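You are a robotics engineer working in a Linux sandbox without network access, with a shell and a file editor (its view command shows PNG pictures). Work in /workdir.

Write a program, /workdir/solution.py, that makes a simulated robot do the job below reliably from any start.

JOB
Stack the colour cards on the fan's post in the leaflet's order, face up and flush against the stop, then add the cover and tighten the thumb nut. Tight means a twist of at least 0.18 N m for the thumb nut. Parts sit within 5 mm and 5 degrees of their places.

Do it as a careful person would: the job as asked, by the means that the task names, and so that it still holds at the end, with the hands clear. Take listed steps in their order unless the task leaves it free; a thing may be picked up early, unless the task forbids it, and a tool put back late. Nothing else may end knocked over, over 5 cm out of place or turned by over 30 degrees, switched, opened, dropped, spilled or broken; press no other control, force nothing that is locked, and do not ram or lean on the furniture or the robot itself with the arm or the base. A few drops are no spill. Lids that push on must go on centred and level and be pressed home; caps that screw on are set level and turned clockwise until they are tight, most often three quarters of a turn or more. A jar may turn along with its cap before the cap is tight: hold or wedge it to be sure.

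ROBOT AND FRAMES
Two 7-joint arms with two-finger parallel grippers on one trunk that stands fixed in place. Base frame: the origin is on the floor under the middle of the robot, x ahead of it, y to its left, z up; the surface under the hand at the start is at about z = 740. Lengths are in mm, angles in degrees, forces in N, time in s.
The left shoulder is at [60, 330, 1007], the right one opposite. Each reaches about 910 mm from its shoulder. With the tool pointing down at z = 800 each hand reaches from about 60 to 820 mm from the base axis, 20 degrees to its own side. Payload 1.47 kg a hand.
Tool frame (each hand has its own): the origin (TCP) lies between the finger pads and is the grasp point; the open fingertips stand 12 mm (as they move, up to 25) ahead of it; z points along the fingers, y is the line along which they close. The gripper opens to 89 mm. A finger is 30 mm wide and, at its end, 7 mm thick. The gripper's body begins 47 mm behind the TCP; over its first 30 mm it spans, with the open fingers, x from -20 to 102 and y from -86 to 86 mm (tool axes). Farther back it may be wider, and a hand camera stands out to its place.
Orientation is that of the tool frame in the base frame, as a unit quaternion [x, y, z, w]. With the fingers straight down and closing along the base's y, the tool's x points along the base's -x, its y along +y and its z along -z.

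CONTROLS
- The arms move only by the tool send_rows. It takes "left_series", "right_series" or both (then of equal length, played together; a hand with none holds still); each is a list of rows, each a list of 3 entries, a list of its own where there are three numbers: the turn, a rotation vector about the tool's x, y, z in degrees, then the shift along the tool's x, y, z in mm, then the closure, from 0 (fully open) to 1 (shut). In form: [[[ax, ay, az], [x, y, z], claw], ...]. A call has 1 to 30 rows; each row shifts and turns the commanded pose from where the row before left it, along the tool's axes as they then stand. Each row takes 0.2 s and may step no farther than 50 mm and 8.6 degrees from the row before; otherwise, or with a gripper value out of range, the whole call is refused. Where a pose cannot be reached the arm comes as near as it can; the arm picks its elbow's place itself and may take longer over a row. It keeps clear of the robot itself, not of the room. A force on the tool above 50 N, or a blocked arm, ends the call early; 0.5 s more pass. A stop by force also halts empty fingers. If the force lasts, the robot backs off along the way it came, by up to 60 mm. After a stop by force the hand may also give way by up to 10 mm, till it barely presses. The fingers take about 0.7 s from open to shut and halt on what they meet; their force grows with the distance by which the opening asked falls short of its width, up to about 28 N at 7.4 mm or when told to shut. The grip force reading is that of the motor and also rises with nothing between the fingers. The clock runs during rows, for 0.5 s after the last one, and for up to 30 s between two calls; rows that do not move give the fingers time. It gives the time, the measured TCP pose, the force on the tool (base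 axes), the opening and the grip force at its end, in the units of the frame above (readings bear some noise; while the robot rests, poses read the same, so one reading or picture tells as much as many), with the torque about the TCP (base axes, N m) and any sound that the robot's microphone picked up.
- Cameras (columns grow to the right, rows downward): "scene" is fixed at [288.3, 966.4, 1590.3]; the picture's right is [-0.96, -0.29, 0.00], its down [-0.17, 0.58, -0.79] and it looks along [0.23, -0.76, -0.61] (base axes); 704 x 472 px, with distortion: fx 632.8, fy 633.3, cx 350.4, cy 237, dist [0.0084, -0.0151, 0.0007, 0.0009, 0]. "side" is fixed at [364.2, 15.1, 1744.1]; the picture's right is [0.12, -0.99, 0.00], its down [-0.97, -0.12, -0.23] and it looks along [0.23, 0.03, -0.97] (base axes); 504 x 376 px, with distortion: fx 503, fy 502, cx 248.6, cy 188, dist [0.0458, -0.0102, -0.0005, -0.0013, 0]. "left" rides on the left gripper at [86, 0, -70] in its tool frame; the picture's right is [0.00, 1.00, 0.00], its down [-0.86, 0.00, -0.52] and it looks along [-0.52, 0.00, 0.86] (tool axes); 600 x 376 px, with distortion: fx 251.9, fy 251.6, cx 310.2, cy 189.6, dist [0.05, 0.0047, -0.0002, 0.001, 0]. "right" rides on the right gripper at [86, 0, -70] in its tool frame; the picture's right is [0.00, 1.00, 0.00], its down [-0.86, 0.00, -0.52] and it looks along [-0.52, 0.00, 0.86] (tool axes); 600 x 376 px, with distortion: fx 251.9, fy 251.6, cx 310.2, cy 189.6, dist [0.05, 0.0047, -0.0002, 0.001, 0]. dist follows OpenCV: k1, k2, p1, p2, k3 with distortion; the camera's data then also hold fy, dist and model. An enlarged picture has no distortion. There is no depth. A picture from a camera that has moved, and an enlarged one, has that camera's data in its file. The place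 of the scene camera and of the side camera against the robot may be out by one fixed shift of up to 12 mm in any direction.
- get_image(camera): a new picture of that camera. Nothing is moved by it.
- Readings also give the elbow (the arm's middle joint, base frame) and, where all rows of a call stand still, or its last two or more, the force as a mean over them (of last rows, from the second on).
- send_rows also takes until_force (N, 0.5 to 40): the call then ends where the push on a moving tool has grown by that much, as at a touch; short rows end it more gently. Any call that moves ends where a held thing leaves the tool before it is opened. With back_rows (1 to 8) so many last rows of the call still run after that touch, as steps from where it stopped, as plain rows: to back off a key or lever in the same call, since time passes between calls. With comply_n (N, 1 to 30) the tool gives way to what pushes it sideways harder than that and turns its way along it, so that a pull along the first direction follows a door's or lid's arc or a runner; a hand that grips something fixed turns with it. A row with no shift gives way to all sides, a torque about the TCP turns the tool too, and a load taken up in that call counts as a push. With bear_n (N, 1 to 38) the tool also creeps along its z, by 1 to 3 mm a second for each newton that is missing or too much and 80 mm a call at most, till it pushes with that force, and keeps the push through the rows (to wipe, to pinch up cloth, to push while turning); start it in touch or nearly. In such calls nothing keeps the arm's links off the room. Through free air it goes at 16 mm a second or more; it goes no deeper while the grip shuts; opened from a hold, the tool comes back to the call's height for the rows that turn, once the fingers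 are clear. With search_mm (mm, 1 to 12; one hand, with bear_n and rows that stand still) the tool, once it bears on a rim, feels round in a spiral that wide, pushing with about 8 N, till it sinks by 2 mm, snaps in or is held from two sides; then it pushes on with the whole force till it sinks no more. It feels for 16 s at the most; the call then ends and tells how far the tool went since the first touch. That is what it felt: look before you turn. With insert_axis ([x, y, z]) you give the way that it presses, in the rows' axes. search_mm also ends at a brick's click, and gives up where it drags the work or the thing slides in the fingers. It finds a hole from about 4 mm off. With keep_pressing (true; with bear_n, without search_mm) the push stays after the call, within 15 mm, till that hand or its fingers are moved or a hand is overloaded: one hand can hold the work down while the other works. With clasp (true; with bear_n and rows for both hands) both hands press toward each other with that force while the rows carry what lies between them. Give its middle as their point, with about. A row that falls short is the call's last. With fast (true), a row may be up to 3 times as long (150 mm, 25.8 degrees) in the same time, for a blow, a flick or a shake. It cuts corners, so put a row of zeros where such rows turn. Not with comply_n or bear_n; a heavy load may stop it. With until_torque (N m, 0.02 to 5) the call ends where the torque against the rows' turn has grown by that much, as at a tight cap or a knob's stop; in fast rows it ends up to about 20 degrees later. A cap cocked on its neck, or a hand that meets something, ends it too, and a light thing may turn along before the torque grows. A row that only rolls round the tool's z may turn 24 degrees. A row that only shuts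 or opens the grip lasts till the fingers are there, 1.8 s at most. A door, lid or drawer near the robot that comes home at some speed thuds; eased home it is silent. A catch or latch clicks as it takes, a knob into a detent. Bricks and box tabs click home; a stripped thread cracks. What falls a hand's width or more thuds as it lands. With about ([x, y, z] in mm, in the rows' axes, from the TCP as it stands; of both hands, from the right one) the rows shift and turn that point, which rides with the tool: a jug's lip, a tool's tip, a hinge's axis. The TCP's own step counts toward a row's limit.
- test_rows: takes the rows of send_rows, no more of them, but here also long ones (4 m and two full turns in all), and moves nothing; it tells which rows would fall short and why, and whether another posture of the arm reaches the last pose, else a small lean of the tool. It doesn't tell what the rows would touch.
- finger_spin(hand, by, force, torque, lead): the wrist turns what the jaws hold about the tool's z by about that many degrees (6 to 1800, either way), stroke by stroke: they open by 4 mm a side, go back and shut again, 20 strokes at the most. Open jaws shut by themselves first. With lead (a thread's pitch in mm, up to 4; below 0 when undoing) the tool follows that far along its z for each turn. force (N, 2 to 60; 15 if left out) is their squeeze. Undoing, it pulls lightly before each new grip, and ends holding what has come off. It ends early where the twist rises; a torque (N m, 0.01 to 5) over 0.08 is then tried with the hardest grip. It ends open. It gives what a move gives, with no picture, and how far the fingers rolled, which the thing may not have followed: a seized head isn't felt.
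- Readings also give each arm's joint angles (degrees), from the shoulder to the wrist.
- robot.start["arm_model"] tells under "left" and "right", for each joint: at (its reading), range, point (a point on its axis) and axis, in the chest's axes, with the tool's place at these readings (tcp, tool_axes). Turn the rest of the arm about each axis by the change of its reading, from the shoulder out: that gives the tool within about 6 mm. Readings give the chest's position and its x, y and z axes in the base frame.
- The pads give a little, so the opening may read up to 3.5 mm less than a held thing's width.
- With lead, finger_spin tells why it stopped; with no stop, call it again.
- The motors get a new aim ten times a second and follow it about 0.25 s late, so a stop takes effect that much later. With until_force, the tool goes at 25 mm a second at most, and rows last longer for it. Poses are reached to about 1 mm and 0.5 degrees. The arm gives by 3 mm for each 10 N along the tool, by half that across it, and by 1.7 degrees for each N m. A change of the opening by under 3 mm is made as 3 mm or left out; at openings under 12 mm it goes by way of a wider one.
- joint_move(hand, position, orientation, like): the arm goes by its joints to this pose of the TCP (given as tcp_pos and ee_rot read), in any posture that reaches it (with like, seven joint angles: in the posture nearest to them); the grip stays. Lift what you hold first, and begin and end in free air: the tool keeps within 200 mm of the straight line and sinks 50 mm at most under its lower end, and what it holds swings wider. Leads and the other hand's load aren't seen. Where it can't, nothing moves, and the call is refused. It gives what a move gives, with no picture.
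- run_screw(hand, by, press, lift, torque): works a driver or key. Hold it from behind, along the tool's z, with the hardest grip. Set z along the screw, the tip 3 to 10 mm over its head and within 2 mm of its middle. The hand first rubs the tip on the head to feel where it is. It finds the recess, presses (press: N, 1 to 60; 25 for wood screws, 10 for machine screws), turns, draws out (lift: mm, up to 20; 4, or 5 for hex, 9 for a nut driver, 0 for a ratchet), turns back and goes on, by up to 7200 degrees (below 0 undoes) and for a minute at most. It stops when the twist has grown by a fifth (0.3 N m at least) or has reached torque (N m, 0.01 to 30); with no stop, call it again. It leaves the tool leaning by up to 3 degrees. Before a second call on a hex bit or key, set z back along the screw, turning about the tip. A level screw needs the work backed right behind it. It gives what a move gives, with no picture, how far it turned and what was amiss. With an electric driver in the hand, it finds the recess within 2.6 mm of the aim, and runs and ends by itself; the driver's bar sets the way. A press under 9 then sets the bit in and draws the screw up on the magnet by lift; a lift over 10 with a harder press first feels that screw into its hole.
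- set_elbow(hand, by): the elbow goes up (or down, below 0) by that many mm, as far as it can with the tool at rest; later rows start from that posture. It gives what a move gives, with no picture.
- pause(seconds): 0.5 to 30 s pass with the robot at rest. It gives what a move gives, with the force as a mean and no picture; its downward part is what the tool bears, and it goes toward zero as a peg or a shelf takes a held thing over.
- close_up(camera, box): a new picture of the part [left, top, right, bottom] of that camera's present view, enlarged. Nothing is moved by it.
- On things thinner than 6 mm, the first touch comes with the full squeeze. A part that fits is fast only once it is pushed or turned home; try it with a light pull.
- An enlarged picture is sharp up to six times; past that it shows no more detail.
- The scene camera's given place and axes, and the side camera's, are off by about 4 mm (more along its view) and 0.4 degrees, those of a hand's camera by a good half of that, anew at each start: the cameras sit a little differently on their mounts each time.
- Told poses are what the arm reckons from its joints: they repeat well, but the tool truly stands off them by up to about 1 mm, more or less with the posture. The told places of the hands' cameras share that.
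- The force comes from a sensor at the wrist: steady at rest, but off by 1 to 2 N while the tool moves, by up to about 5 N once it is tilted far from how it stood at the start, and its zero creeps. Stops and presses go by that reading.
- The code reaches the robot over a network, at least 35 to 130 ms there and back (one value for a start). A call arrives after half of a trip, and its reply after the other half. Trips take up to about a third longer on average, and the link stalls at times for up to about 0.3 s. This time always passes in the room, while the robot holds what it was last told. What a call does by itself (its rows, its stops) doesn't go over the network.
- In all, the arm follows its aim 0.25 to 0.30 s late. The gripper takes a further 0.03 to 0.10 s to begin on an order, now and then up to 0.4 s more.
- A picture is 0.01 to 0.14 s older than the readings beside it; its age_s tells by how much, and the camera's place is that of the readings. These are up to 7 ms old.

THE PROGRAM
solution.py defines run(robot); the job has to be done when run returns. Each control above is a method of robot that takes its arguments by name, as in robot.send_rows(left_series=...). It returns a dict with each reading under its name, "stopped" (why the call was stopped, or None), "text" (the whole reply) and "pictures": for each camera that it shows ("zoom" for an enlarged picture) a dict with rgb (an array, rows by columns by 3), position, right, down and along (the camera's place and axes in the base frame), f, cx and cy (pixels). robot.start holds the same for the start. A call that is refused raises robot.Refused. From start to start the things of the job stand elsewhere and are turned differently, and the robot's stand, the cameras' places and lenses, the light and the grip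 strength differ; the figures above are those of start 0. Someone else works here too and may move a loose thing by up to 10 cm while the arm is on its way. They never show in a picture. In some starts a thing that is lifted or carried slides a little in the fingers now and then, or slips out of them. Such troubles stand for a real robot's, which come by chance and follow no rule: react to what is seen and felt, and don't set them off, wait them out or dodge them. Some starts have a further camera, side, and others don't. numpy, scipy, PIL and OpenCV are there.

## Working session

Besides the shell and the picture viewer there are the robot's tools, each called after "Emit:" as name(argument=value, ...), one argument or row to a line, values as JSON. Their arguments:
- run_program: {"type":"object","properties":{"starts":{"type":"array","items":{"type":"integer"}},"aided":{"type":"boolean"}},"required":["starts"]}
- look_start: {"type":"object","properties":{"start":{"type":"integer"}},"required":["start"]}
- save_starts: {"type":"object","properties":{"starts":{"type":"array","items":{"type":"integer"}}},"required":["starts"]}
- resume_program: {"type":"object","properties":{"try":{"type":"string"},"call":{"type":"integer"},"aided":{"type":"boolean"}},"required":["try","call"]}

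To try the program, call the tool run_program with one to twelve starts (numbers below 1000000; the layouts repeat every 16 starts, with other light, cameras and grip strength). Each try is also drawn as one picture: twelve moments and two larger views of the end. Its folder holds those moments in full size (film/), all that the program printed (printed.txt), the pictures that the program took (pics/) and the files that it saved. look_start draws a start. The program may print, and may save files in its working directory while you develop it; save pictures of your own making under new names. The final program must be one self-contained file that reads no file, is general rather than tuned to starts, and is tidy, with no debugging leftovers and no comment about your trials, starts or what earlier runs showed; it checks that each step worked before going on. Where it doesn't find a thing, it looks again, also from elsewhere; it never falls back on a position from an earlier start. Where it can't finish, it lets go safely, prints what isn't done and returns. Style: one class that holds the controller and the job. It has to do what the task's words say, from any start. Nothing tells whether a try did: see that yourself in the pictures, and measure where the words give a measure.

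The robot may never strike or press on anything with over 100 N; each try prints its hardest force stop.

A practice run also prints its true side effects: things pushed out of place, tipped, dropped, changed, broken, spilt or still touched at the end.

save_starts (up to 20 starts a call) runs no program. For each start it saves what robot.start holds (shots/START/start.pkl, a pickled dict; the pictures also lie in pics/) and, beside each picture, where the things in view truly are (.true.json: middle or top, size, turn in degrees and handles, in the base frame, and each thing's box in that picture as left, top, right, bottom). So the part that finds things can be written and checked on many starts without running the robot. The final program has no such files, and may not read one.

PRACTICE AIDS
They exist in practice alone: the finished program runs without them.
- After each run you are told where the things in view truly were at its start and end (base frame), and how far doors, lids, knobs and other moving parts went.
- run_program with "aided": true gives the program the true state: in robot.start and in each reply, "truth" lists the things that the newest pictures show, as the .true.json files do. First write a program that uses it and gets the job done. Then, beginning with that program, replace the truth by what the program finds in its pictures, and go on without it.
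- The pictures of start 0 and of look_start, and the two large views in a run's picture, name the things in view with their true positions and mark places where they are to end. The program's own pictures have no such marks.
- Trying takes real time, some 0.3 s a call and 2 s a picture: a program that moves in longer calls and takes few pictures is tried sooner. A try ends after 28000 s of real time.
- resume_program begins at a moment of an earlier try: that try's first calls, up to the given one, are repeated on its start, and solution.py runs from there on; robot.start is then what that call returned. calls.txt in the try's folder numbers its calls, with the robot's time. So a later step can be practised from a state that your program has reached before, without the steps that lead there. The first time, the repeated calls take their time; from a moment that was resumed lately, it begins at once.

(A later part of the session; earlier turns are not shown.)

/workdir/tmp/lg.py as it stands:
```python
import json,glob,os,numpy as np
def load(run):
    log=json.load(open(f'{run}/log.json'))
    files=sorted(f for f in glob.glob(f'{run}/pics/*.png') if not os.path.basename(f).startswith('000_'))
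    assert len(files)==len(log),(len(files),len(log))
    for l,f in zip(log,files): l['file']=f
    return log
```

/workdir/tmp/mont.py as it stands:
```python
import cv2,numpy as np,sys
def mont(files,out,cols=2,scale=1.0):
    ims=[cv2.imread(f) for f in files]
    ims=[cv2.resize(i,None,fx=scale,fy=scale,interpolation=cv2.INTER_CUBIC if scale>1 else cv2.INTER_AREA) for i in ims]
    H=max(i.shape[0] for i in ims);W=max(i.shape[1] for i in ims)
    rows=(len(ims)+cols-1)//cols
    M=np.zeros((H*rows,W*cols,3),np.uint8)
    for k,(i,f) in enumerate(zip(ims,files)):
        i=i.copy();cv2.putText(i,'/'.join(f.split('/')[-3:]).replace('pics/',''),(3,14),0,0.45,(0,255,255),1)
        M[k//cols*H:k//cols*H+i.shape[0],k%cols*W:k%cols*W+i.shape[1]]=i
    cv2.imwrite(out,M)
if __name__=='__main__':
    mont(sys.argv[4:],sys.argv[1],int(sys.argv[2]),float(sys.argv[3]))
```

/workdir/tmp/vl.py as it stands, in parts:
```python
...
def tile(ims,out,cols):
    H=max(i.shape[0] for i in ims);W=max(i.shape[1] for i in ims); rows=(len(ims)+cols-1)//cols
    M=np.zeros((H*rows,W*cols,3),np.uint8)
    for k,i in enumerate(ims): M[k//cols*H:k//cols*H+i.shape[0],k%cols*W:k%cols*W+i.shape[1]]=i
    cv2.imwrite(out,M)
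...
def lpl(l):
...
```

```bash
cd /workdir && cat src/g_job.py
```

```text
    # Getting to know the table.

    def sight_post(self, camera, fan, doubt):
        """The fan's pose from an enlarged picture of its post, or None if that isn't there."""
        zoom = self.look(camera, apply(fan, UP * POST_HEIGHT), 10 + 2 * doubt)
        result = best_fit([zoom], post_edges, fan, (doubt, doubt, 0.3 * doubt, 0.01, 0.01, 0.01),
                          int(10 * doubt), (2, 1, 0.6, 0.4))
        found = result["support"][0] > 0.55 and result["score"] > 0.55 and result["in view"] > 0.8
        return level(result["pose"]) if found else None

    def find_fan(self, hands=tuple(SIDES)):
        if self.fan is None:
            place, height = np.array([520.0, 0.0]), TABLE + 21
            still = [(camera, self.look(camera), place) for camera in ("right", "left", "scene")]
        else:
            place, height, still = self.fan[:2, 3], self.fan[2, 3], []
        shifts = ((0, 0), (0, 180), (0, -180))
        for camera, picture, middle in itertools.chain(still, self.views(place, shifts, hands)):
            guesses = fans_in(picture, middle, height)[:3]
            if self.stacked:
                top = 4 * self.stacked - 2
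                guesses += [raised(pose, -top) for pose in cards_in(picture, middle, [height + top])]
            for guess in guesses:
                fan = self.before_leaflet(guess[:3, 3]) and self.sight_post(camera, guess, 3)
                if isinstance(fan, np.ndarray):
                    self.fan = fan
                    return
        raise RuntimeError("the fan's back was not found")

    def measure_fan(self, hand, picture=None):
        """Brings the fan's pose up to date from close above it."""
        if picture is None:
            self.travel(hand, self.lifted(self.over(hand, self.fan), 15))
            picture = self.look(hand)
        result = best_fit([picture], fan_edges, self.fan, (4, 4, 4, 0.1, 0.1, 1.5), 20)
        if result["support"][0] > 0.5 and result["support"][1] > 0.4:
            self.fan = level(result["pose"])
            return True
        return False

    def over(self, hand, pose):
        """The hand's pose for a good look at a card or at the fan, leaning if it is far."""
        options = [self.lifted(level(pose) @ tool((-45, 0, 0), 0, lean) @ frame((0, 0, -60)), 15)
                   for lean in (0, 10, 20, 30)]
        return min(options, key=lambda option: self.strain(hand, [option]) + option[2, 2] * 20)

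    def leaflet_views(self):
        centre = apply(self.fan, (-60, 0, 0))
        for back, aside, height, lean in ((0, 0, 280, -45), (-40, 0, 280, -45), (30, 70, 300, -40),
                                          (-20, -70, 260, -52), (60, 0, 330, -35)):
            place = centre[:2] - [20, 0] if self.sheet is None else apply(self.sheet, (0, 0, 220))[:2]
            goal = tool((min(place[0], centre[0]) - back, place[1] + aside, TABLE + height), 180, lean)
            hand = "left" if goal[1, 3] < 0 else "right"
            self.jaws(hand, FULL_OPENING, wait=False)
            self.travel(hand, goal)
            yield self.look(hand)
        yield self.look("scene")

    def read_leaflet(self):
        """The colours that the leaflet's steps add, the cover last; the first step is the back."""
        shades = [[] for _ in range(CARD_COUNT)]
        foot = np.r_[apply(self.fan, (-60, 0, 0))[:2], TABLE + 3]
        for picture in self.leaflet_views():
            result = find_sheet(picture, foot)
            if result["score"] < 0.6 or result["support"][1] < 0.5:
                continue
            self.sheet = result["pose"]
            for step, seen in enumerate(shades, 1):
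                shade = step_shade(picture, self.sheet, step)
                if shade is not None:
                    seen.append(shade)
            if min(map(len, shades)) >= 2:
                break
        if not all(shades):
            raise RuntimeError("the leaflet could not be read")
        return [np.median(seen, 0) for seen in shades]

    def find_cards(self, wanted):
        """Finds all the cards and puts them in the order of the wanted colours."""
        cards = []
        centre = apply(self.fan, (-60, 0, 0))
        for _, picture, middle in self.views(centre, ((0, -210), (40, 0), (0, 230))):
            cards = [card for card in cards if not self.gone(picture, card)]
            for pose in cards_in(picture, middle, [self.fan[2, 3] + 2]):
                shade = card_shade(picture, pose)
                if shade is None or not self.before_leaflet(pose[:3, 3]):
                    continue
                card = next((card for card in cards if apart(card["pose"], pose) < 20), None)
                if card is None:
                    cards.append(card := {"shades": []})
                card["shades"].append(shade)
                card.update(pose=pose, shade=np.median(card["shades"], 0))
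            if len(cards) >= CARD_COUNT:
                order, margin = pair_up(wanted, [card["shade"] for card in cards])
                if margin > 0.003:
                    self.cards = [cards[index] for index in order]
                    return
        raise RuntimeError("the cards that the leaflet shows were not all found")

    @staticmethod
    def gone(picture, card):
        result = fit_card(picture, card["pose"], 6)
        return result["in view"] > 0.9 and result["score"] < 0.5

    def calibrate(self, hand):
        """Learns where a hand's camera sits, by looking at a card from three sides and touching it."""
        def cost(card):
            pose = card["pose"] @ frame((-60, 0, 90))
            return self.span(hand, tool(pose[:3, 3], 0)) + 20 * tilt(pose) + pose[0, 3] / 2

        for card in sorted(self.cards, key=cost)[:4]:
            middle = card["pose"] @ frame((-52, 0, 0))
            places, turns = [], []
            self.jaws(hand, FULL_OPENING, wait=False)
            for yaw in (-90, 0, 90):
                self.travel(hand, self.lifted(tool(middle[:3, 3], yaw)))
                result = fit_card(self.look(hand), card["pose"], 6)
                if is_card(result) and tilt(result["pose"]) < 2:
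                    places.append(apply(result["pose"], (-52, 0, 2)))
                    turns.append(self.pose(hand)[:2, :2])
            if len(places) < 3:
                continue
            slopes = np.vstack([np.c_[np.eye(2), -turn] for turn in turns])
            unknown, *_ = np.linalg.lstsq(slopes, np.ravel([place[:2] for place in places]), rcond=None)
            error = np.abs(slopes @ unknown - np.ravel([place[:2] for place in places])).max()
            seen = np.mean([place[2] for place in places])
            felt = self.feel(hand, np.r_[unknown[:2], seen]) if error < 1.2 else None
            if felt is not None:
                self.mount[hand] += [*unknown[2:], seen - felt]
                return
        raise RuntimeError(f"the {hand} hand's camera could not be matched to its fingers")

    def feel(self, hand, place):
        """The height at which the fingertips meet a surface near a place, felt twice alike."""
        self.jaws(hand, 20)
        tips = tool(place + UP * tip_reach(20), 90)
        self.move(hand, raised(tips, 12), 25.0)
        heights = []
        for _ in range(4):
            if self.move(hand, raised(tips, -10), 1.5, until_force=3):
                break
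            heights.append(self.pose(hand)[2, 3] - tip_reach(self.opening(hand)))
            self.move(hand, raised(self.aim[hand], 5))
            if len(heights) > 1 and abs(heights[-1] - heights[-2]) < 0.8:
                self.rise(hand)
                return np.mean(heights[-2:])
        self.rise(hand)
        return None

    def clutter(self, pose, opening, but=None):
        """How much of the fingers at a pose would be inside the fan or a waiting card."""
        boxes = [(card["pose"], (-141, -21, -30), (21, 21, 2))
                 for card in self.cards[self.stacked:] if card is not but]
        boxes += [(self.fan, low, high) for low, high in (
            ((-150, -34, -30), (30, 34, 0)), ((-140, -20, 0), (20, 20, 4 * self.stacked)),
            ((-5, -5, 0), (5, 5, POST_HEIGHT + 2)), ((-143, 18, 0), (-105, 30, 42)))]
        points = apply(pose, np.vstack(finger_points(opening)))
        return sum(((local > low) & (local < high)).all(1).sum() for local, low, high in
                   ((apply(inverse(box), points), low, high) for box, low, high in boxes))

    # The cards.

    def seat(self):
        """Where the next card is to lie."""
        return self.fan @ frame(UP * (4 * self.stacked + 2))

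    def seated(self, card):
        off = inverse(self.seat()) @ card["pose"]
        return np.hypot(*off[:2, 3]) < 4 and abs(off[2, 3]) < 2.5 and tilt(off) < 3 and abs(heading(off)) < 20

    def spot_card(self, picture, place, card):
        """Seeks a card by its colour, wherever and however it has come to lie."""
        heights = self.fan[2, 3] + np.array([-12, 4, 4 * self.stacked + 6])
        for pose in cards_in(picture, place, heights, 10):
            shade = card_shade(picture, pose)
            if shade is not None and self.before_leaflet(pose[:3, 3]) and card is min(
                    self.cards, key=lambda other: np.linalg.norm(other["shade"] - shade)):
                card["pose"] = pose
                return True
        return False

    def find_card(self, card):
        shifts = ((0, 0), (0, 160), (0, -160), (-130, 0))
        place = apply(card["pose"], (-60, 0, 0))
        if not any(self.spot_card(picture, middle, card) for _, picture, middle in self.views(place, shifts)):
            raise RuntimeError("a card is not to be found face up")

    def sight_card(self, hand, card):
        """Looks whether a card still lies where it was, and brings its pose up to date."""
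        picture = self.look(hand)
        result = fit_card(picture, card["pose"], 4)
        if is_card(result) and apart(result["pose"], card["pose"]) < 12:
            card["pose"] = result["pose"]
            return True
        if not self.spot_card(picture, card["pose"][:3, 3], card):
            self.find_card(card)
        return False

    def choose_grip(self, card, tried):
        """The hand and its pose in the card's frame that suit both the card's place and the post."""
        options = []
        for hand, lean, back in itertools.product(SIDES, (0, 8, -8, 15, 22, 30), (52, 65, 40, 78)):
            tips = tool((-back, 0, -8.5 + 14 * np.sin(np.radians(abs(lean)))), 0, lean)
            grip = tips @ frame(-UP * tip_reach(40))
            poses = [self.lifted(card["pose"] @ grip), self.lifted(self.fan @ grip)]
            cost = (self.strain(hand, poses) + abs(lean) + 0.3 * abs(back - 52)
                    + 3 * self.clutter(raised(card["pose"] @ grip, 7.5), 47, card)
                    + 12 * tried.count(back) - 0.01 * SIDES[hand] * card["pose"][1, 3])
            options.append((cost, hand, back, grip))
        _, hand, back, grip = min(options, key=lambda option: option[0])
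        return hand, back, grip

    def take_card(self, hand, card, grip):
        """Grips a card by its long edges and lifts it; gives its pose in the hand, or None."""
        self.jaws(hand, 48)
        self.move(hand, card["pose"] @ grip, 4.0, until_force=4)
        self.jaws(hand, 28)
        held = inverse(self.pose(hand)) @ card["pose"]
        if self.holds(hand, 40):
            self.rise(hand, 1.6 * tilt(card["pose"]))
        if self.holds(hand, 40):
            return held
        self.jaws(hand, 48)
        self.rise(hand)
        return None

    def card_in_hand(self, hand, held):
        """A held card's pose in the hand as it is now, or None if it is not there."""
        if not self.holds(hand, 40):
            return None
        picture, guess = self.look(hand), self.pose(hand) @ held
        for spread, tries in (((1, 0.5, 2.5, 1, 1.5, 0.4), 12), ((4, 1, 5, 5, 10, 1), 80)):
            result = best_fit([picture], card_edges, guess, spread, tries)
            if is_card(result) and result["score"] > 0.8:
                break
        return inverse(self.pose(hand)) @ result["pose"] if is_card(result) else held

    def thread(self, hand, held):
        """Puts a held card's hole over the post and lowers it; False if the card is lost."""
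        def holding_at(height, aside=0.0):
            return self.fan @ frame((0, aside, height + 2), UP * STOP_GAP) @ inverse(held)

        for _ in range(6):
            self.travel(hand, holding_at(POST_HEIGHT + 22, 32))
            if (held := self.card_in_hand(hand, held)) is None:
                return False
            fan = self.sight_post(hand, self.fan, 2)
            if fan is None:
                self.find_fan([other for other in SIDES if other != hand])
                continue
            self.fan[:2, 3] = fan[:2, 3]
            self.move(hand, holding_at(POST_HEIGHT + 18))
            self.settle(hand, holding_at(POST_HEIGHT + 5))
            before, held = held, self.card_in_hand(hand, held)
            if held is None:
                return False
            if apart(before, held) > 0.5:
                self.settle(hand, holding_at(POST_HEIGHT + 5))
            tips = apply(inverse(held), [(x, 0, tip_reach(40)) for x in (-15, 15)])[:, 2].min()
            lowest = 4 * self.stacked + max(0.5, -tips - 0.5)
            if self.move(hand, holding_at(max(lowest, POST_HEIGHT - 7)), 2.0, until_force=5):
                self.move(hand, holding_at(lowest), 5.0, until_force=5)
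            if not self.holds(hand, 40):
                return False
            underside = apply(inverse(self.fan) @ self.pose(hand) @ held, (0, 0, -2))[2]
            if underside < max(lowest + 2, POST_HEIGHT - 5):
                return True
        raise RuntimeError("a card's hole would not go onto the post")

    def add_card(self, card):
        tried = []
        for _ in range(12):
            if self.seated(card):
                return
            hand, back, grip = self.choose_grip(card, tried)
            self.jaws(hand, 60, wait=False)
            self.travel(hand, self.lifted(card["pose"] @ grip, 1.6 * tilt(card["pose"])))
            if not self.sight_card(hand, card):
                continue
            self.move(hand, card["pose"] @ raised(grip, 24), 25.0)
            if not self.sight_card(hand, card):
                continue
            tried.append(back)
            held = self.take_card(hand, card, grip)
            if held is None:
                continue
            if self.thread(hand, held):
                self.jaws(hand, 50)
                card["pose"] = self.seat() @ frame(turn=UP * STOP_GAP)
                self.rise(hand)
                self.sight_card(hand, card)
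            else:
                card["pose"] = level(self.pose(hand) @ held)
                self.jaws(hand, 50)
                self.find_card(card)
        raise RuntimeError("a card could not be brought onto the post")

    def stack_cards(self):
        for card in self.cards:
            self.add_card(card)
            self.fan[2, 3] += 0.6 * (card["pose"][2, 3] - self.seat()[2, 3])
            self.stacked += 1
            if abs(wrap(heading(card["pose"]) - heading(self.fan))) > 4.5:
                self.square_stack()

    def pinch(self, along, middle, opening):
        """Shuts the fingers across the stack; gives the opening at which they came to rest."""
        goal = self.fan @ tool((along, middle, 1.5 + tip_reach(opening + 6)), 0)
        hand = min(SIDES, key=lambda side: self.strain(side, [self.lifted(goal)]))
        self.jaws(hand, 80, wait=False)
        self.travel(hand, raised(goal, 60))
        self.move(hand, goal, 5.0, until_force=5)
        self.jaws(hand, opening)
        width = self.opening(hand)
        self.jaws(hand, 62)
        self.rise(hand)
        return width

    def square_stack(self):
        """Gathers the cards between the fingers, then closes them up against the stop."""
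        for _ in range(3):
            self.pinch(-50, -0.5, 43)
            if self.pinch(-124, STOP_THICKNESS / 2, 37 + STOP_THICKNESS) < 41.5 + STOP_THICKNESS:
                return
        raise RuntimeError("the cards would not come flush against the stop")

    # The thumb nut.

    def find_nut(self):
        place = apply(self.fan, (-90, 80, 0)) if self.nut is None else self.nut[:3, 3]
        for hand, picture, middle in self.views(place, ((0, 0), (0, 160), (0, -160), (130, 0))):
            for spot in filter(self.before_leaflet, nuts_in(picture, middle, self.fan[2, 3])[:5]):
                result = fit_nut([self.look(hand, spot, 36)], spot, 6)
                if result["score"] > 0.72 and result["in view"] > 0.9:
                    self.nut = result["pose"]
                    return
        raise RuntimeError("the thumb nut was not found")

    def nut_grip(self, tried):
        """The hand and its pose for taking the nut across its rim."""
        slant, options = tilt(self.nut), []
        if 10 < slant < 170:
            yaws = [np.degrees(np.arctan2(self.nut[1, 2], self.nut[0, 2]))]
            shift, depth = (7 if slant < 105 else -7) * (-1) ** (tried // 2), 6.5
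        else:
            yaws, shift, depth = heading(self.fan) + np.arange(0, 360, 30), 0, 5.5
        lean = -20 if slant > 120 else 0
        for hand, yaw in itertools.product(SIDES, yaws):
            goal = frame(self.nut[:3, 3], UP * yaw) @ tool((shift, 0, -depth), 0, lean)
            goal = goal @ frame(-UP * tip_reach(26))
            post = self.lifted(self.fan @ tool((0, 0, 0), 0))
            options.append((self.strain(hand, [self.lifted(goal), post]) + 3 * self.clutter(goal, 46)
                            + abs(wrap(yaw - heading(self.fan))) / 60, hand, goal))
        return min(options, key=lambda option: option[0])[1:]

    def measure_nut(self, hand, goal):
        """Looks at the nut from two sides, the second time from above the grip."""
        yaw = heading(goal)
        side = min(yaw - 80, yaw + 80, key=lambda a: abs(wrap(a - self.bearing(hand, goal))))
        zooms = []
        for angle in (side, yaw):
            self.travel(hand, self.lifted(tool(self.nut[:3, 3] + UP * 75, angle)))
            zooms.append(self.look(hand, self.nut[:3, 3], 28))
        result = fit_nut(zooms, self.nut[:3, 3], 3)
        if result["score"] > 0.65:
            self.nut = result["pose"]
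        return result["score"] > 0.65

    def nut_in_hand(self, hand, held):
        """The held nut's pose in the hand as it is now, or None if it is not there."""
        if not self.holds(hand, 26):
            return None
        guess = self.pose(hand) @ held
        result = best_fit([self.look(hand, guess[:3, 3], 26)], nut_edges, guess, (2, 0.7, 3, 2, 6, 0.1), 30,
                          (3, 2, 1, 0.6))
        return inverse(self.pose(hand)) @ result["pose"] if result["score"] > 0.6 else held

    def lay_nut(self, hand, held):
        """Sets the held nut down before the fan, turned as far towards upright as the hand can."""
        def grip(yaw, lean):
            pose = tool((0, 0, 0), yaw, lean)
            return frame(spot - apply(pose, held[:3, 3])) @ pose

        spot = apply(self.fan, (-60, 85, 4))
        needed = np.degrees(np.arctan2(held[0, 2], -held[2, 2]))
        lean = np.clip((needed + 45) % 360 - 45, -15, 50 if -45 < needed < 120 else 66)
        goal = min((grip(yaw, lean) for yaw in (-45 * SIDES[hand], -70 * SIDES[hand], 0)),
                   key=lambda pose: self.strain(hand, [pose]) // 10)
        self.travel(hand, raised(goal, 15))
        self.move(hand, raised(goal, -10), 2.5, until_force=3)
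        self.nut = level(self.pose(hand) @ held)
        self.jaws(hand, 46)
        self.rise(hand)

    def start_nut(self, hand, held):
        """Sets the held nut on the post and turns it into the thread; tells whether it is there."""
        def holding_at(height, ahead=0.0):
            pose = self.fan @ tool((0, 0, 0), 0)
            return frame(apply(self.fan, (-ahead, 0, height + 8.5)) - pose[:3, :3] @ held[:3, 3] - pose[:3, 3]) @ pose

        for _ in range(4):
            self.travel(hand, holding_at(POST_HEIGHT + 12, 42))
            if (held := self.nut_in_hand(hand, held)) is None:
                return False
            if tilt(self.pose(hand) @ held) > 4 or np.hypot(*held[:2, 3]) > 4:
                self.lay_nut(hand, held)
                return False
            fan = self.sight_post(hand, self.fan, 2)
            if fan is None:
                self.find_fan([other for other in SIDES if other != hand])
                continue
            self.fan[:2, 3] = fan[:2, 3]
            self.move(hand, holding_at(POST_HEIGHT + 12))
            self.settle(hand, holding_at(POST_HEIGHT + 2))
            rows = [[[0, 0, 0], [0, 0, 0], self.claw[hand]]] * 6 + [[[0, 0, 12], [0, 0, 0], self.claw[hand]]] * 6
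            self.note(hand, self.robot.send_rows(**{hand + "_series": rows}, bear_n=4, about=held[:3, 3].tolist()))
            if not self.holds(hand, 26):
                return False
            self.nut = self.pose(hand) @ held
            if self.nut_gap() < 8.6:
                self.jaws(hand, 40)
                return True
        raise RuntimeError("the thumb nut would not go onto the post")

    def nut_gap(self):
        """How far the nut's collar is above the cover."""
        return apply(inverse(self.fan), self.nut[:3, 3])[2] - 8.5 - 4 * CARD_COUNT

    def nut_on_post(self):
        off = inverse(self.fan) @ self.nut
        return np.hypot(*off[:2, 3]) < 3 and tilt(off) < 12 and -2 < self.nut_gap() < 10

    def fetch_nut(self):
        """Brings the nut onto the post from wherever it lies."""
        tried, found = 0, False
        for _ in range(14):
            if not found:
                self.find_nut()
            if self.nut_on_post():
                return
            hand, goal = self.nut_grip(tried)
            self.jaws(hand, 60, wait=False)
            if not (found := self.measure_nut(hand, goal)):
                continue
            chosen, goal = self.nut_grip(tried)
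            if chosen != hand or abs(wrap(heading(goal) - heading(self.aim[hand]))) > 25:
                continue
            self.jaws(hand, 40)
            self.move(hand, raised(goal, 22), 25.0)
            self.move(hand, goal, 4.0, until_force=4)
            self.jaws(hand, 12)
            held = inverse(self.pose(hand)) @ self.nut
            tried, found = tried + 1, False
            if not (self.holds(hand, 26) and self.rise(hand)):
                self.jaws(hand, 40)
            elif tilt(self.nut) > 10:
                self.lay_nut(hand, held)
            elif self.start_nut(hand, held):
                return
        raise RuntimeError("the thumb nut could not be brought onto the post")

    def centre_on_nut(self, hand):
        """Brings the open fingers round the nut on the post; False if it is not seen there."""
        guess = level(self.nut)
        self.move(hand, tool(guess[:3, 3] + UP * (tip_reach(26) - 5.5), heading(self.aim[hand])))
        result = best_fit([self.look(hand, guess[:3, 3], 26)], nut_edges, guess, (1.5, 1.5, 3, 2, 2, 0.1), 20,
                          (3, 2, 1, 0.6))
        self.nut = result["pose"]
        return result["score"] > 0.6 and self.nut_on_post() and self.settle(
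            hand, tool(self.nut[:3, 3] + UP * (tip_reach(26) - 5.5), heading(self.aim[hand])))

    def tighten_nut(self):
        """Runs the nut down and tries its twist; False if it has left the post."""
        over = self.lifted(tool(self.nut[:3, 3], heading(self.fan)))
        hand = min(SIDES, key=lambda side: apart(self.pose(side), over) / 4 + self.strain(side, [over]))
        if apart(self.pose(hand), over) > 40:
            self.jaws(hand, 40, wait=False)
            self.travel(hand, over)
        for _ in range(10):
            if not self.centre_on_nut(hand):
                self.rise(hand)
                return False
            height = self.pose(hand)[2, 3]
            reply = self.robot.finger_spin(hand=hand, by=1800, force=15, torque=TWIST, lead=1.0)
            self.state = reply
            self.aim[hand], self.readings[hand] = self.pose(hand), 1
            self.nut = raised(self.nut, self.pose(hand)[2, 3] - height)
            self.jaws(hand, 40)
            if "twist" in (reply["stopped"] or "") and self.centre_on_nut(hand) and self.nut_gap() < 1.5:
                if self.resists(hand):
                    self.rise(hand)
                    return True
        raise RuntimeError("the thumb nut would not come tight")

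    def resists(self, hand):
        """Whether the nut stands a clockwise twist of the tight value."""
        self.jaws(hand, 12)
        poses = [self.aim[hand] @ frame(turn=UP * angle) for angle in np.arange(2, 41, 2)]
        stopped = self.holds(hand, 26) and not self.play(hand, poses, until_torque=TWIST)
        tight = stopped and "torque" in (self.state["stopped"] or "")
        self.jaws(hand, 40)
        return tight

    def fasten(self):
        for _ in range(4):
            self.fetch_nut()
            if self.tighten_nut():
                return
        raise RuntimeError("the thumb nut would not stay on the post")

    # The whole job.

    def prepare(self):
        self.find_fan()
        self.find_cards(self.read_leaflet())
        for hand in SIDES:
            self.calibrate(hand)
        for _ in range(3):
            hand = min(SIDES, key=lambda side: self.strain(side, [self.over(side, self.fan)]))
            if self.measure_fan(hand):
                return
            self.find_fan()
        raise RuntimeError("the fan's back could not be measured")

    def clear_away(self):
        """Puts down whatever is still held, and takes both hands out of the way."""
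        for hand in SIDES:
            if self.holds(hand, 40) or self.holds(hand, 26):
                goal = self.fan @ tool((-60, 85, 12), 0)
                self.travel(hand, raised(goal, 30))
                self.move(hand, goal, 4.0, until_force=4)
                self.jaws(hand, 56)
            if hand not in self.parked:
                self.park(hand)

    def work(self):
        steps = [("read the leaflet and find the parts", self.prepare),
                 ("stack the cards and the cover", self.stack_cards),
                 ("bring the stack flush against the stop", self.square_stack),
                 ("tighten the thumb nut", self.fasten)]
        try:
            while steps:
                steps[0][1]()
                steps.pop(0)
        except (RuntimeError, self.robot.Refused) as reason:
            print(f"Stopped with {self.stacked} of {CARD_COUNT} cards on the post: {reason}.")
            print("Not done: " + "; ".join(name for name, _ in steps) + ".")
        self.clear_away()


def run(robot):
    FanBuilder(robot).work()
```

```bash
cd /workdir && cat dev/debug.py tmp/vl.py; cat tmp/t8.py; ls runs/012_start3 runs/012_start3/pics | head -60; cat runs/012_start0/out.txt | head -60
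```

```text
# ---- practice only ----
import builtins, json, functools, traceback, time as _time, pickle
np.set_printoptions(precision=2, suppress=True, linewidth=200)
_out = open('out.txt', 'w'); _depth = [0]; _log = []; _truth = {}; _B = [None]
def _p(*a): builtins.print(' ' * _depth[0] + ' '.join(map(str, a)), file=_out, flush=True)
def _s(v):
    if isinstance(v, np.ndarray) and v.shape == (4, 4): return '<%.1f %.1f %.1f h%.1f t%.1f>' % (*v[:3, 3], heading(v), tilt(v))
        if 'score' in v: return 'fit%s s%.2f %s v%.2f' % (_s(v['pose']), v['score'], v['support'], v['in view'])
        if 'rgb' in v: return 'pic'
        if 'pose' in v: return 'card' + _s(v['pose'])
    if isinstance(v, (list, tuple)): return '[' + ' '.join(_s(x) for x in v[:12]) + ']'
    if isinstance(v, (float, np.floating)): return '%.3g' % v if abs(v) < 100 else '%.1f' % v
    return str(v)
def _wrap(name, enter=False):
    f = getattr(FanBuilder, name)
    @functools.wraps(f)
    def g(self, *a, **k):
        if enter: _p('%s %s t=%.0f' % (name, _s(a), self.state['time']))
        _depth[0] += 1
        try: r = f(self, *a, **k)
        finally: _depth[0] -= 1
        _p('%s%s -> %s' % (name, '' if enter else _s(a), _s(r)) + _extra(self, name, a))
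        if name in ('prepare', 'add_card', 'square_stack', 'stack_cards', 'fetch_nut'):
            pickle.dump({k: v for k, v in self.__dict__.items() if k not in ('robot', 'state')}, open('state_%s_%d.pkl' % (name, self.stacked), 'wb'))
            _p('@@ %s calls=%d' % (name, _calls[0]))
        return r
    setattr(FanBuilder, name, g)
def _tr(n):
    for k, t in _truth.items():
        if n in k and 'shirt' not in k: return ' TRUE %s %s y%s t%s' % (n, t.get('centre'), t.get('yaw'), t.get('tilt'))
    return ''
_NAMES = ['blue', 'teal', 'green', 'yellow', 'orange', 'red', 'pink', 'grey', 'cover']
def _extra(b, name, a):
    if name in ('find_fan', 'measure_fan'): return ' fan' + _s(b.fan) + _tr('back')
    if name == 'calibrate': return ' mount ' + str(b.mount[a[0]])
    if name == 'find_cards': return ' ' + ' '.join('(%.0f,%.0f)' % tuple(c['pose'][:2, 3]) for c in b.cards)
    if name in ('sight_card', 'find_card', 'spot_card'): return _tr(_NAMES[min(b.stacked, 8)])
    if name in ('find_nut', 'measure_nut', 'centre_on_nut', 'start_nut', 'lay_nut'): return ' nut' + _s(b.nut) + ' gap %.1f' % b.nut_gap() + _tr('nut')
    return ''
for _n in ('prepare', 'add_card', 'square_stack', 'stack_cards', 'fetch_nut', 'tighten_nut', 'thread', 'calibrate', 'find_fan', 'find_card', 'find_nut', 'start_nut', 'lay_nut', 'find_cards'): _wrap(_n, True)
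for _n in ('sight_post', 'measure_fan', 'feel', 'spot_card', 'sight_card', 'choose_grip', 'take_card', 'card_in_hand', 'pinch', 'nut_grip', 'measure_nut', 'nut_in_hand', 'centre_on_nut', 'resists'): _wrap(_n)
def _wrapf(name):
    f = globals()[name]
    def g(*a, **k):
        _depth[0] += 1
        try: r = f(*a, **k)
        finally: _depth[0] -= 1
        if _depth[0] < 50: _p('.%s -> %s' % (name, _s(r)))
        return r
    globals()[name] = g
def _quiet(name):
    f = globals()[name]
    def g(*a, **k):
        _depth[0] += 100
        try: return f(*a, **k)
        finally: _depth[0] -= 100
    globals()[name] = g
for _n in ('cards_in', 'fans_in', 'find_sheet', 'fit_nut', 'fit_card'): _quiet(_n)
for _n in ('cards_in', 'find_sheet', 'pair_up', 'fit_nut', 'fit_card', 'best_fit'): _wrapf(_n)
_note = FanBuilder.note
def _note2(self, hand, reply):
    aim = self.aim[hand]; r = _note(self, hand, reply)
    if not r: _p('! %.1f %s at %s aim %s op %s F %s %s %s J %s' % (reply['time'], hand, _s(self.pose(hand)), _s(aim), reply[hand + '_opening'], reply[hand + '_contact_force'], (reply['stopped'] or '')[:110], [v for k, v in reply.items() if 'reach' in k], reply[hand + '_joint angles'] if not reply['stopped'] else ''))
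    return r
FanBuilder.note = _note2
_look = FanBuilder.look
def _look2(self, camera, place=None, radius=0.0):
    pic = _look(self, camera, place, radius)
    h = camera if camera in SIDES else 'right'
    _log.append(dict(tag=traceback.extract_stack()[-2].name, cam=camera, zoom=place is not None, time=self.state['time'], tcp=list(self.state[h + '_tcp_pos']), q=list(self.state[h + '_ee_rot']), op=self.state[h + '_opening'], truth=_last[0].get('truth', []), mount=self.mount[h].tolist(), stacked=self.stacked, call=_calls[0]))
    json.dump(_log, open('log.json', 'w'))
    if _depth[0] < 50: _p('#%d %s%s' % (len(_log) - 1, camera, ' zoom' if place is not None else ''))
    return pic
FanBuilder.look = _look2
_calls = [0]; _last = [None]
class _Spy:
    def __init__(s, r): s.r = r; s.start = r.start; s.Refused = r.Refused
    def __getattr__(s, n):
        f = getattr(s.r, n)
        def g(**k):
            _calls[0] += 1
            r = f(**k); _last[0] = r
            for t in r.get('truth', []): _truth[t['name']] = t
            if n == 'finger_spin': _p('spin', r['time'], r['stopped'], r.get('fingers rolled'), r.get('strokes'), r[k['hand'] + '_tcp_pos'], r[k['hand'] + '_contact_force'])
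            return r
        return g
def run(robot):
    try:
        b = FanBuilder(_Spy(robot)); b.work(); _p('END t=%.0f calls=%d cpu=%.0f' % (b.state['time'], _calls[0], _time.process_time()))
    except Exception:
        _p(traceback.format_exc()); raise
import sys,glob,json,pickle,time; sys.path.insert(0,'/workdir/tmp')
import numpy as np, cv2
from lg import load
from mont import mont
np.set_printoptions(precision=2,suppress=True,linewidth=170)
for f in sorted(glob.glob('/workdir/src/[a-e]*.py')): exec(compile(open(f).read(),f,'exec'))
def lp(f):
    d=json.load(open(f[:-4]+'.json')); d={k:(np.array(v,float) if isinstance(v,list) else v) for k,v in d.items()}
    d['rgb']=cv2.imread(f)[...,::-1].copy(); d['file']=f; return d
def tpose(t):
    return frame(t['centre'],UP*(t['yaw']+180))@frame((60,0,0))
def T(l,n):
    r=[t for t in l['truth'] if n in t['name'] and 'shirt' not in t['name']]
    return r[0] if r else None
def draw(pic,items,scale=1):
    im=cv2.resize(pic['rgb'][...,::-1],None,fx=scale,fy=scale,interpolation=cv2.INTER_CUBIC)
    for shape,pose,col in items:
        e=shape(apply(inverse(pose),pic['position']))
        for u,v in (project(pic,apply(pose,e[:,:3]))+0.5)*scale-0.5:
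            if 0<=u<im.shape[1]-1 and 0<=v<im.shape[0]-1: cv2.circle(im,(int(round(u)),int(round(v))),1,col,-1)
    return im
def tile(ims,out,cols):
    H=max(i.shape[0] for i in ims);W=max(i.shape[1] for i in ims); rows=(len(ims)+cols-1)//cols
    M=np.zeros((H*rows,W*cols,3),np.uint8)
    for k,i in enumerate(ims): M[k//cols*H:k//cols*H+i.shape[0],k%cols*W:k%cols*W+i.shape[1]]=i
    cv2.imwrite(out,M)
RUNS=sorted(glob.glob('/workdir/runs/011_*'))
NAMES=['blue','teal','green','yellow','orange','red','pink','grey','cover']
def tcp_of(l):
    P=np.eye(4); P[:3,:3]=Rotation.from_quat(l['q']).as_matrix(); P[:3,3]=l['tcp']; return P
def true_mounts(L):
    res={'left':[],'right':[]}
    for l in L:
        if l['tag']=='hover':
            P=np.array(l['tcp']); name=min(NAMES,key=lambda n: 1e9 if T(l,n) is None else np.linalg.norm(np.array(T(l,n)['centre'])[:2]-P[:2]))
            G=tpose(T(l,name)); r=best_fit([lp(l['file'])],card_edges,G,(4,4,5,.3,.3,1))
            if r['score']>0.7: res[l['cam']].append(tcp_of(l)[:3,:3].T@(r['pose'][:3,3]-G[:3,3]))
    return {h:np.median(v,0) for h,v in res.items()}
def lpc(l,M):
    p=lp(l['file']); p['position']=p['position']-tcp_of(l)[:3,:3]@M[l['cam']]; return p
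def lpl(l):
    "picture as the program saw it"
    p=lp(l['file'])
    if l['cam'] in SIDES:
        P=tcp_of(l); p['position']=p['position']+P[:3,:3]@np.array(l['mount'])
        p['fingers']=np.zeros(p['rgb'].shape[:2],np.uint8)
        for pts in finger_points(l['op']):
            cv2.fillConvexPoly(p['fingers'],cv2.convexHull(np.round(project(p,apply(P,pts))).astype(np.int32)),1)
    return p
def outline(im,p,scale):
    if 'fingers' in p:
        cs,_=cv2.findContours(p['fingers'],cv2.RETR_LIST,cv2.CHAIN_APPROX_SIMPLE)
        cv2.polylines(im,[(c*scale).astype(np.int32) for c in cs],True,(0,0,255),1)
    return im
from vl import *
L=load('runs/012_start0'); ims=[]
for i,g in ((11,frame((482,305,766),UP*90)),(7,frame((698,-145,758),UP*90))):
    p=lpl(L[i]); r=fit_card(p,g,6); r2=best_fit([p],card_edges,g,(6,6,6,.3,.3,2),30)
    print(r['pose'][:3,3],r['score'],r['support'],r2['pose'][:3,3],r2['score'],r2['support'])
    ims.append(outline(draw(p,[(card_edges,r2['pose'],(0,255,0))],2.4),p,2.4)[:650])
tile(ims,'tmp/a.png',1)
runs/012_start3:
calls.txt
film
film.png
log.json
out.txt
pics
printed.txt
solution.py

runs/012_start3/pics:
000_left.json
000_left.png
000_right.json
000_right.png
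000_scene.json
000_scene.png
000_side.json
000_side.png
001_right.json
001_right.png
002_left.json
002_left.png
003_scene.json
003_scene.png
004_zoom.json
004_zoom.png
010_right.json
010_right.png
013_right.json
013_right.png
016_right.json
016_right.png
021_left.json
021_left.png
023_left.json
023_left.png
029_right.json
029_right.png
035_left.json
035_left.png
037_left.json
037_left.png
042_right.json
042_right.png
047_left.json
047_left.png
050_left.json
050_left.png
055_right.json
055_right.png
058_right.json
058_right.png
063_left.json
063_left.png
prepare [] t=0
 find_fan [] t=0
  #0 right
  #1 left
  #2 scene
   #3 right zoom
   .best_fit -> fit<560.3 -154.1 766.2 h90.8 t0.1> s0.51 [0.49 0.61 0.   0.  ] v1.00
  sight_post[right <560.6 -149.0 766.2 h90.8 t0.1> 3] -> None
   #4 right zoom
   .best_fit -> fit<580.9 78.9 758.0 h89.7 t0.1> s0.82 [0.89 0.63 0.   0.  ] v1.00
  sight_post[right <579.3 77.1 757.8 h89.7 t0.1> 3] -> <580.9 78.9 758.0 h89.7 t0.0>
 find_fan -> None fan<580.9 78.9 758.0 h89.7 t0.0> TRUE back [580.0, 20.0, 779.0] y-90.0 t0
 #5 right
 .find_sheet -> fit<776.3 109.7 742.2 h-93.5 t61.1> s0.89 [0.87 1.   0.   0.  ] v0.96
 #6 right
 .find_sheet -> fit<776.6 110.0 742.1 h-93.3 t61.4> s0.83 [0.79 1.   0.   0.  ] v0.95
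 find_cards [[[-0.03 -0.12  0.08] [-0.13 -0.08  0.1 ] [-0.09  0.09  0.1 ] [0.05 0.22 0.15] [0.18 0.21 0.12] [0.26 0.15 0.09] [0.09 0.03 0.17] [-0.01 -0.    0.14] [0.   0.01 0.19]]] t=15
  #7 right
  .cards_in -> [<625.7 -146.3 757.1 h90.2 t0.0> <553.5 -146.4 757.8 h90.2 t0.0> <480.9 -146.9 756.7 h90.2 t0.0> <699.2 -146.4 754.5 h90.0 t2.4>]
  #8 left
  .fit_card -> fit<628.1 -146.8 766.0 h90.1 t0.0> s0.86 [1.   0.5  0.64 1.  ] v1.00
  .fit_card -> fit<555.1 -147.3 765.1 h90.1 t0.1> s0.88 [1.   0.42 1.   1.  ] v1.00
  .fit_card -> fit<480.8 -150.2 761.4 h90.0 t0.0> s0.77 [0.9  0.68 0.55 1.  ] v0.77
  .fit_card -> fit<701.9 -149.4 763.0 h89.8 t1.1> s0.86 [0.97 0.46 1.   0.96] v1.00
  .cards_in -> [<702.1 -149.9 763.3 h89.8 t0.1> <554.8 -148.7 763.8 h90.2 t0.1> <687.2 80.8 768.8 h89.9 t0.0> <628.2 -150.1 763.9 h90.2 t0.0> <478.8 -153.4 757.3 h90.0 t0.9> <813.8 33.6 754.8 h86.9 t0.1>]
  #9 left
  .fit_card -> fit<628.5 -149.7 766.6 h90.2 t2.0> s0.86 [0.99 1.   0.73 0.42] v1.00
  .fit_card -> fit<555.5 -147.0 766.1 h90.3 t0.0> s0.86 [1.   0.25 1.   1.  ] v1.00
  .fit_card -> fit<481.8 -154.8 762.3 h89.8 t1.9> s0.87 [0.99 1.   0.55 0.58] v1.00
  .fit_card -> fit<701.9 -150.2 764.2 h89.9 t0.0> s0.77 [0.94 0.21 0.45 1.  ] v1.00
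  .fit_card -> fit<686.9 81.4 768.7 h90.0 t0.0> s0.93 [1.   0.62 1.   1.  ] v1.00
  .cards_in -> [<483.2 305.5 766.1 h90.0 t0.0> <556.0 305.9 767.7 h89.9 t0.0> <628.2 305.8 767.7 h89.9 t0.0> <688.2 77.0 765.2 h90.1 t0.1> <700.9 305.5 766.7 h89.9 t0.1>]
  .pair_up -> [[1 7 3 5 8 0 6 2 4] 0.00793]
 find_cards -> None (555,-149) (628,306) (702,-150) (483,305) (701,306) (628,-150) (556,306) (479,-153) (688,77)
 calibrate [left] t=34
  #10 left
  .fit_card -> fit<481.7 303.9 768.1 h90.0 t0.1> s0.94 [1.   0.92 1.   0.75] v1.00
  #11 left
  .fit_card -> fit<479.8 306.8 761.9 h89.4 t1.7> s0.89 [1.   0.79 0.64 0.83] v1.00
  #12 left
  .fit_card -> fit<483.5 305.8 768.2 h90.0 t0.1> s1.00 [1. 1. 1. 1.] v1.00
  #13 left
  .fit_card -> fit<553.8 304.2 768.1 h90.0 t0.1> s0.96 [1.   0.92 1.   0.88] v1.00
  #14 left
  .fit_card -> fit<552.0 306.6 762.3 h89.1 t1.4> s0.88 [1.   0.79 0.51 0.83] v1.00
  #15 left
  .fit_card -> fit<555.7 305.8 768.3 h89.9 t0.1> s1.00 [1. 1. 1. 1.] v1.00
  #16 left
  .fit_card -> fit<625.9 303.7 768.2 h90.0 t0.1> s0.98 [1.   1.   1.   0.92] v1.00
  #17 left
  .fit_card -> fit<623.9 306.1 762.2 h89.3 t1.3> s0.92 [1.   0.79 0.55 1.  ] v1.00
  #18 left
  .fit_card -> fit<627.7 305.8 768.5 h90.0 t0.1> s1.00 [1. 1. 1. 1.] v1.00
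  #19 left
  .fit_card -> fit<482.1 -146.7 768.3 h90.0 t0.1> s0.98 [1. 1. 1. 1.] v1.00
  #20 left
  .fit_card -> fit<480.1 -143.6 761.4 h89.5 t2.4> s0.88 [1.   0.67 0.48 1.  ] v1.00
  #21 left
  .fit_card -> fit<483.8 -144.8 768.8 h90.0 t0.1> s0.97 [1. 1. 1. 1.] v1.00
END t=88 calls=46 cpu=10
```

View /workdir/start0/pics/000_scene.png

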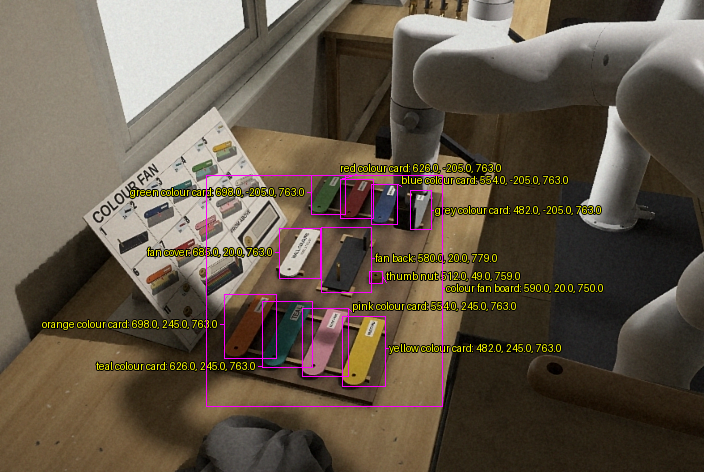

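```bash
cd /workdir && cat > tmp/t9.py <<'EOF'
from vl import *
L=load('runs/012_start0'); ims=[]
for i in (10,11,20):
    p=lpl(L[i]); ims.append(cv2.resize(p['rgb'][...,::-1],None,fx=2,fy=2,interpolation=cv2.INTER_CUBIC)[:520])
tile(ims,'tmp/a.png',1)
EOF
python3 tmp/t9.py
```

```text
(no output)
```

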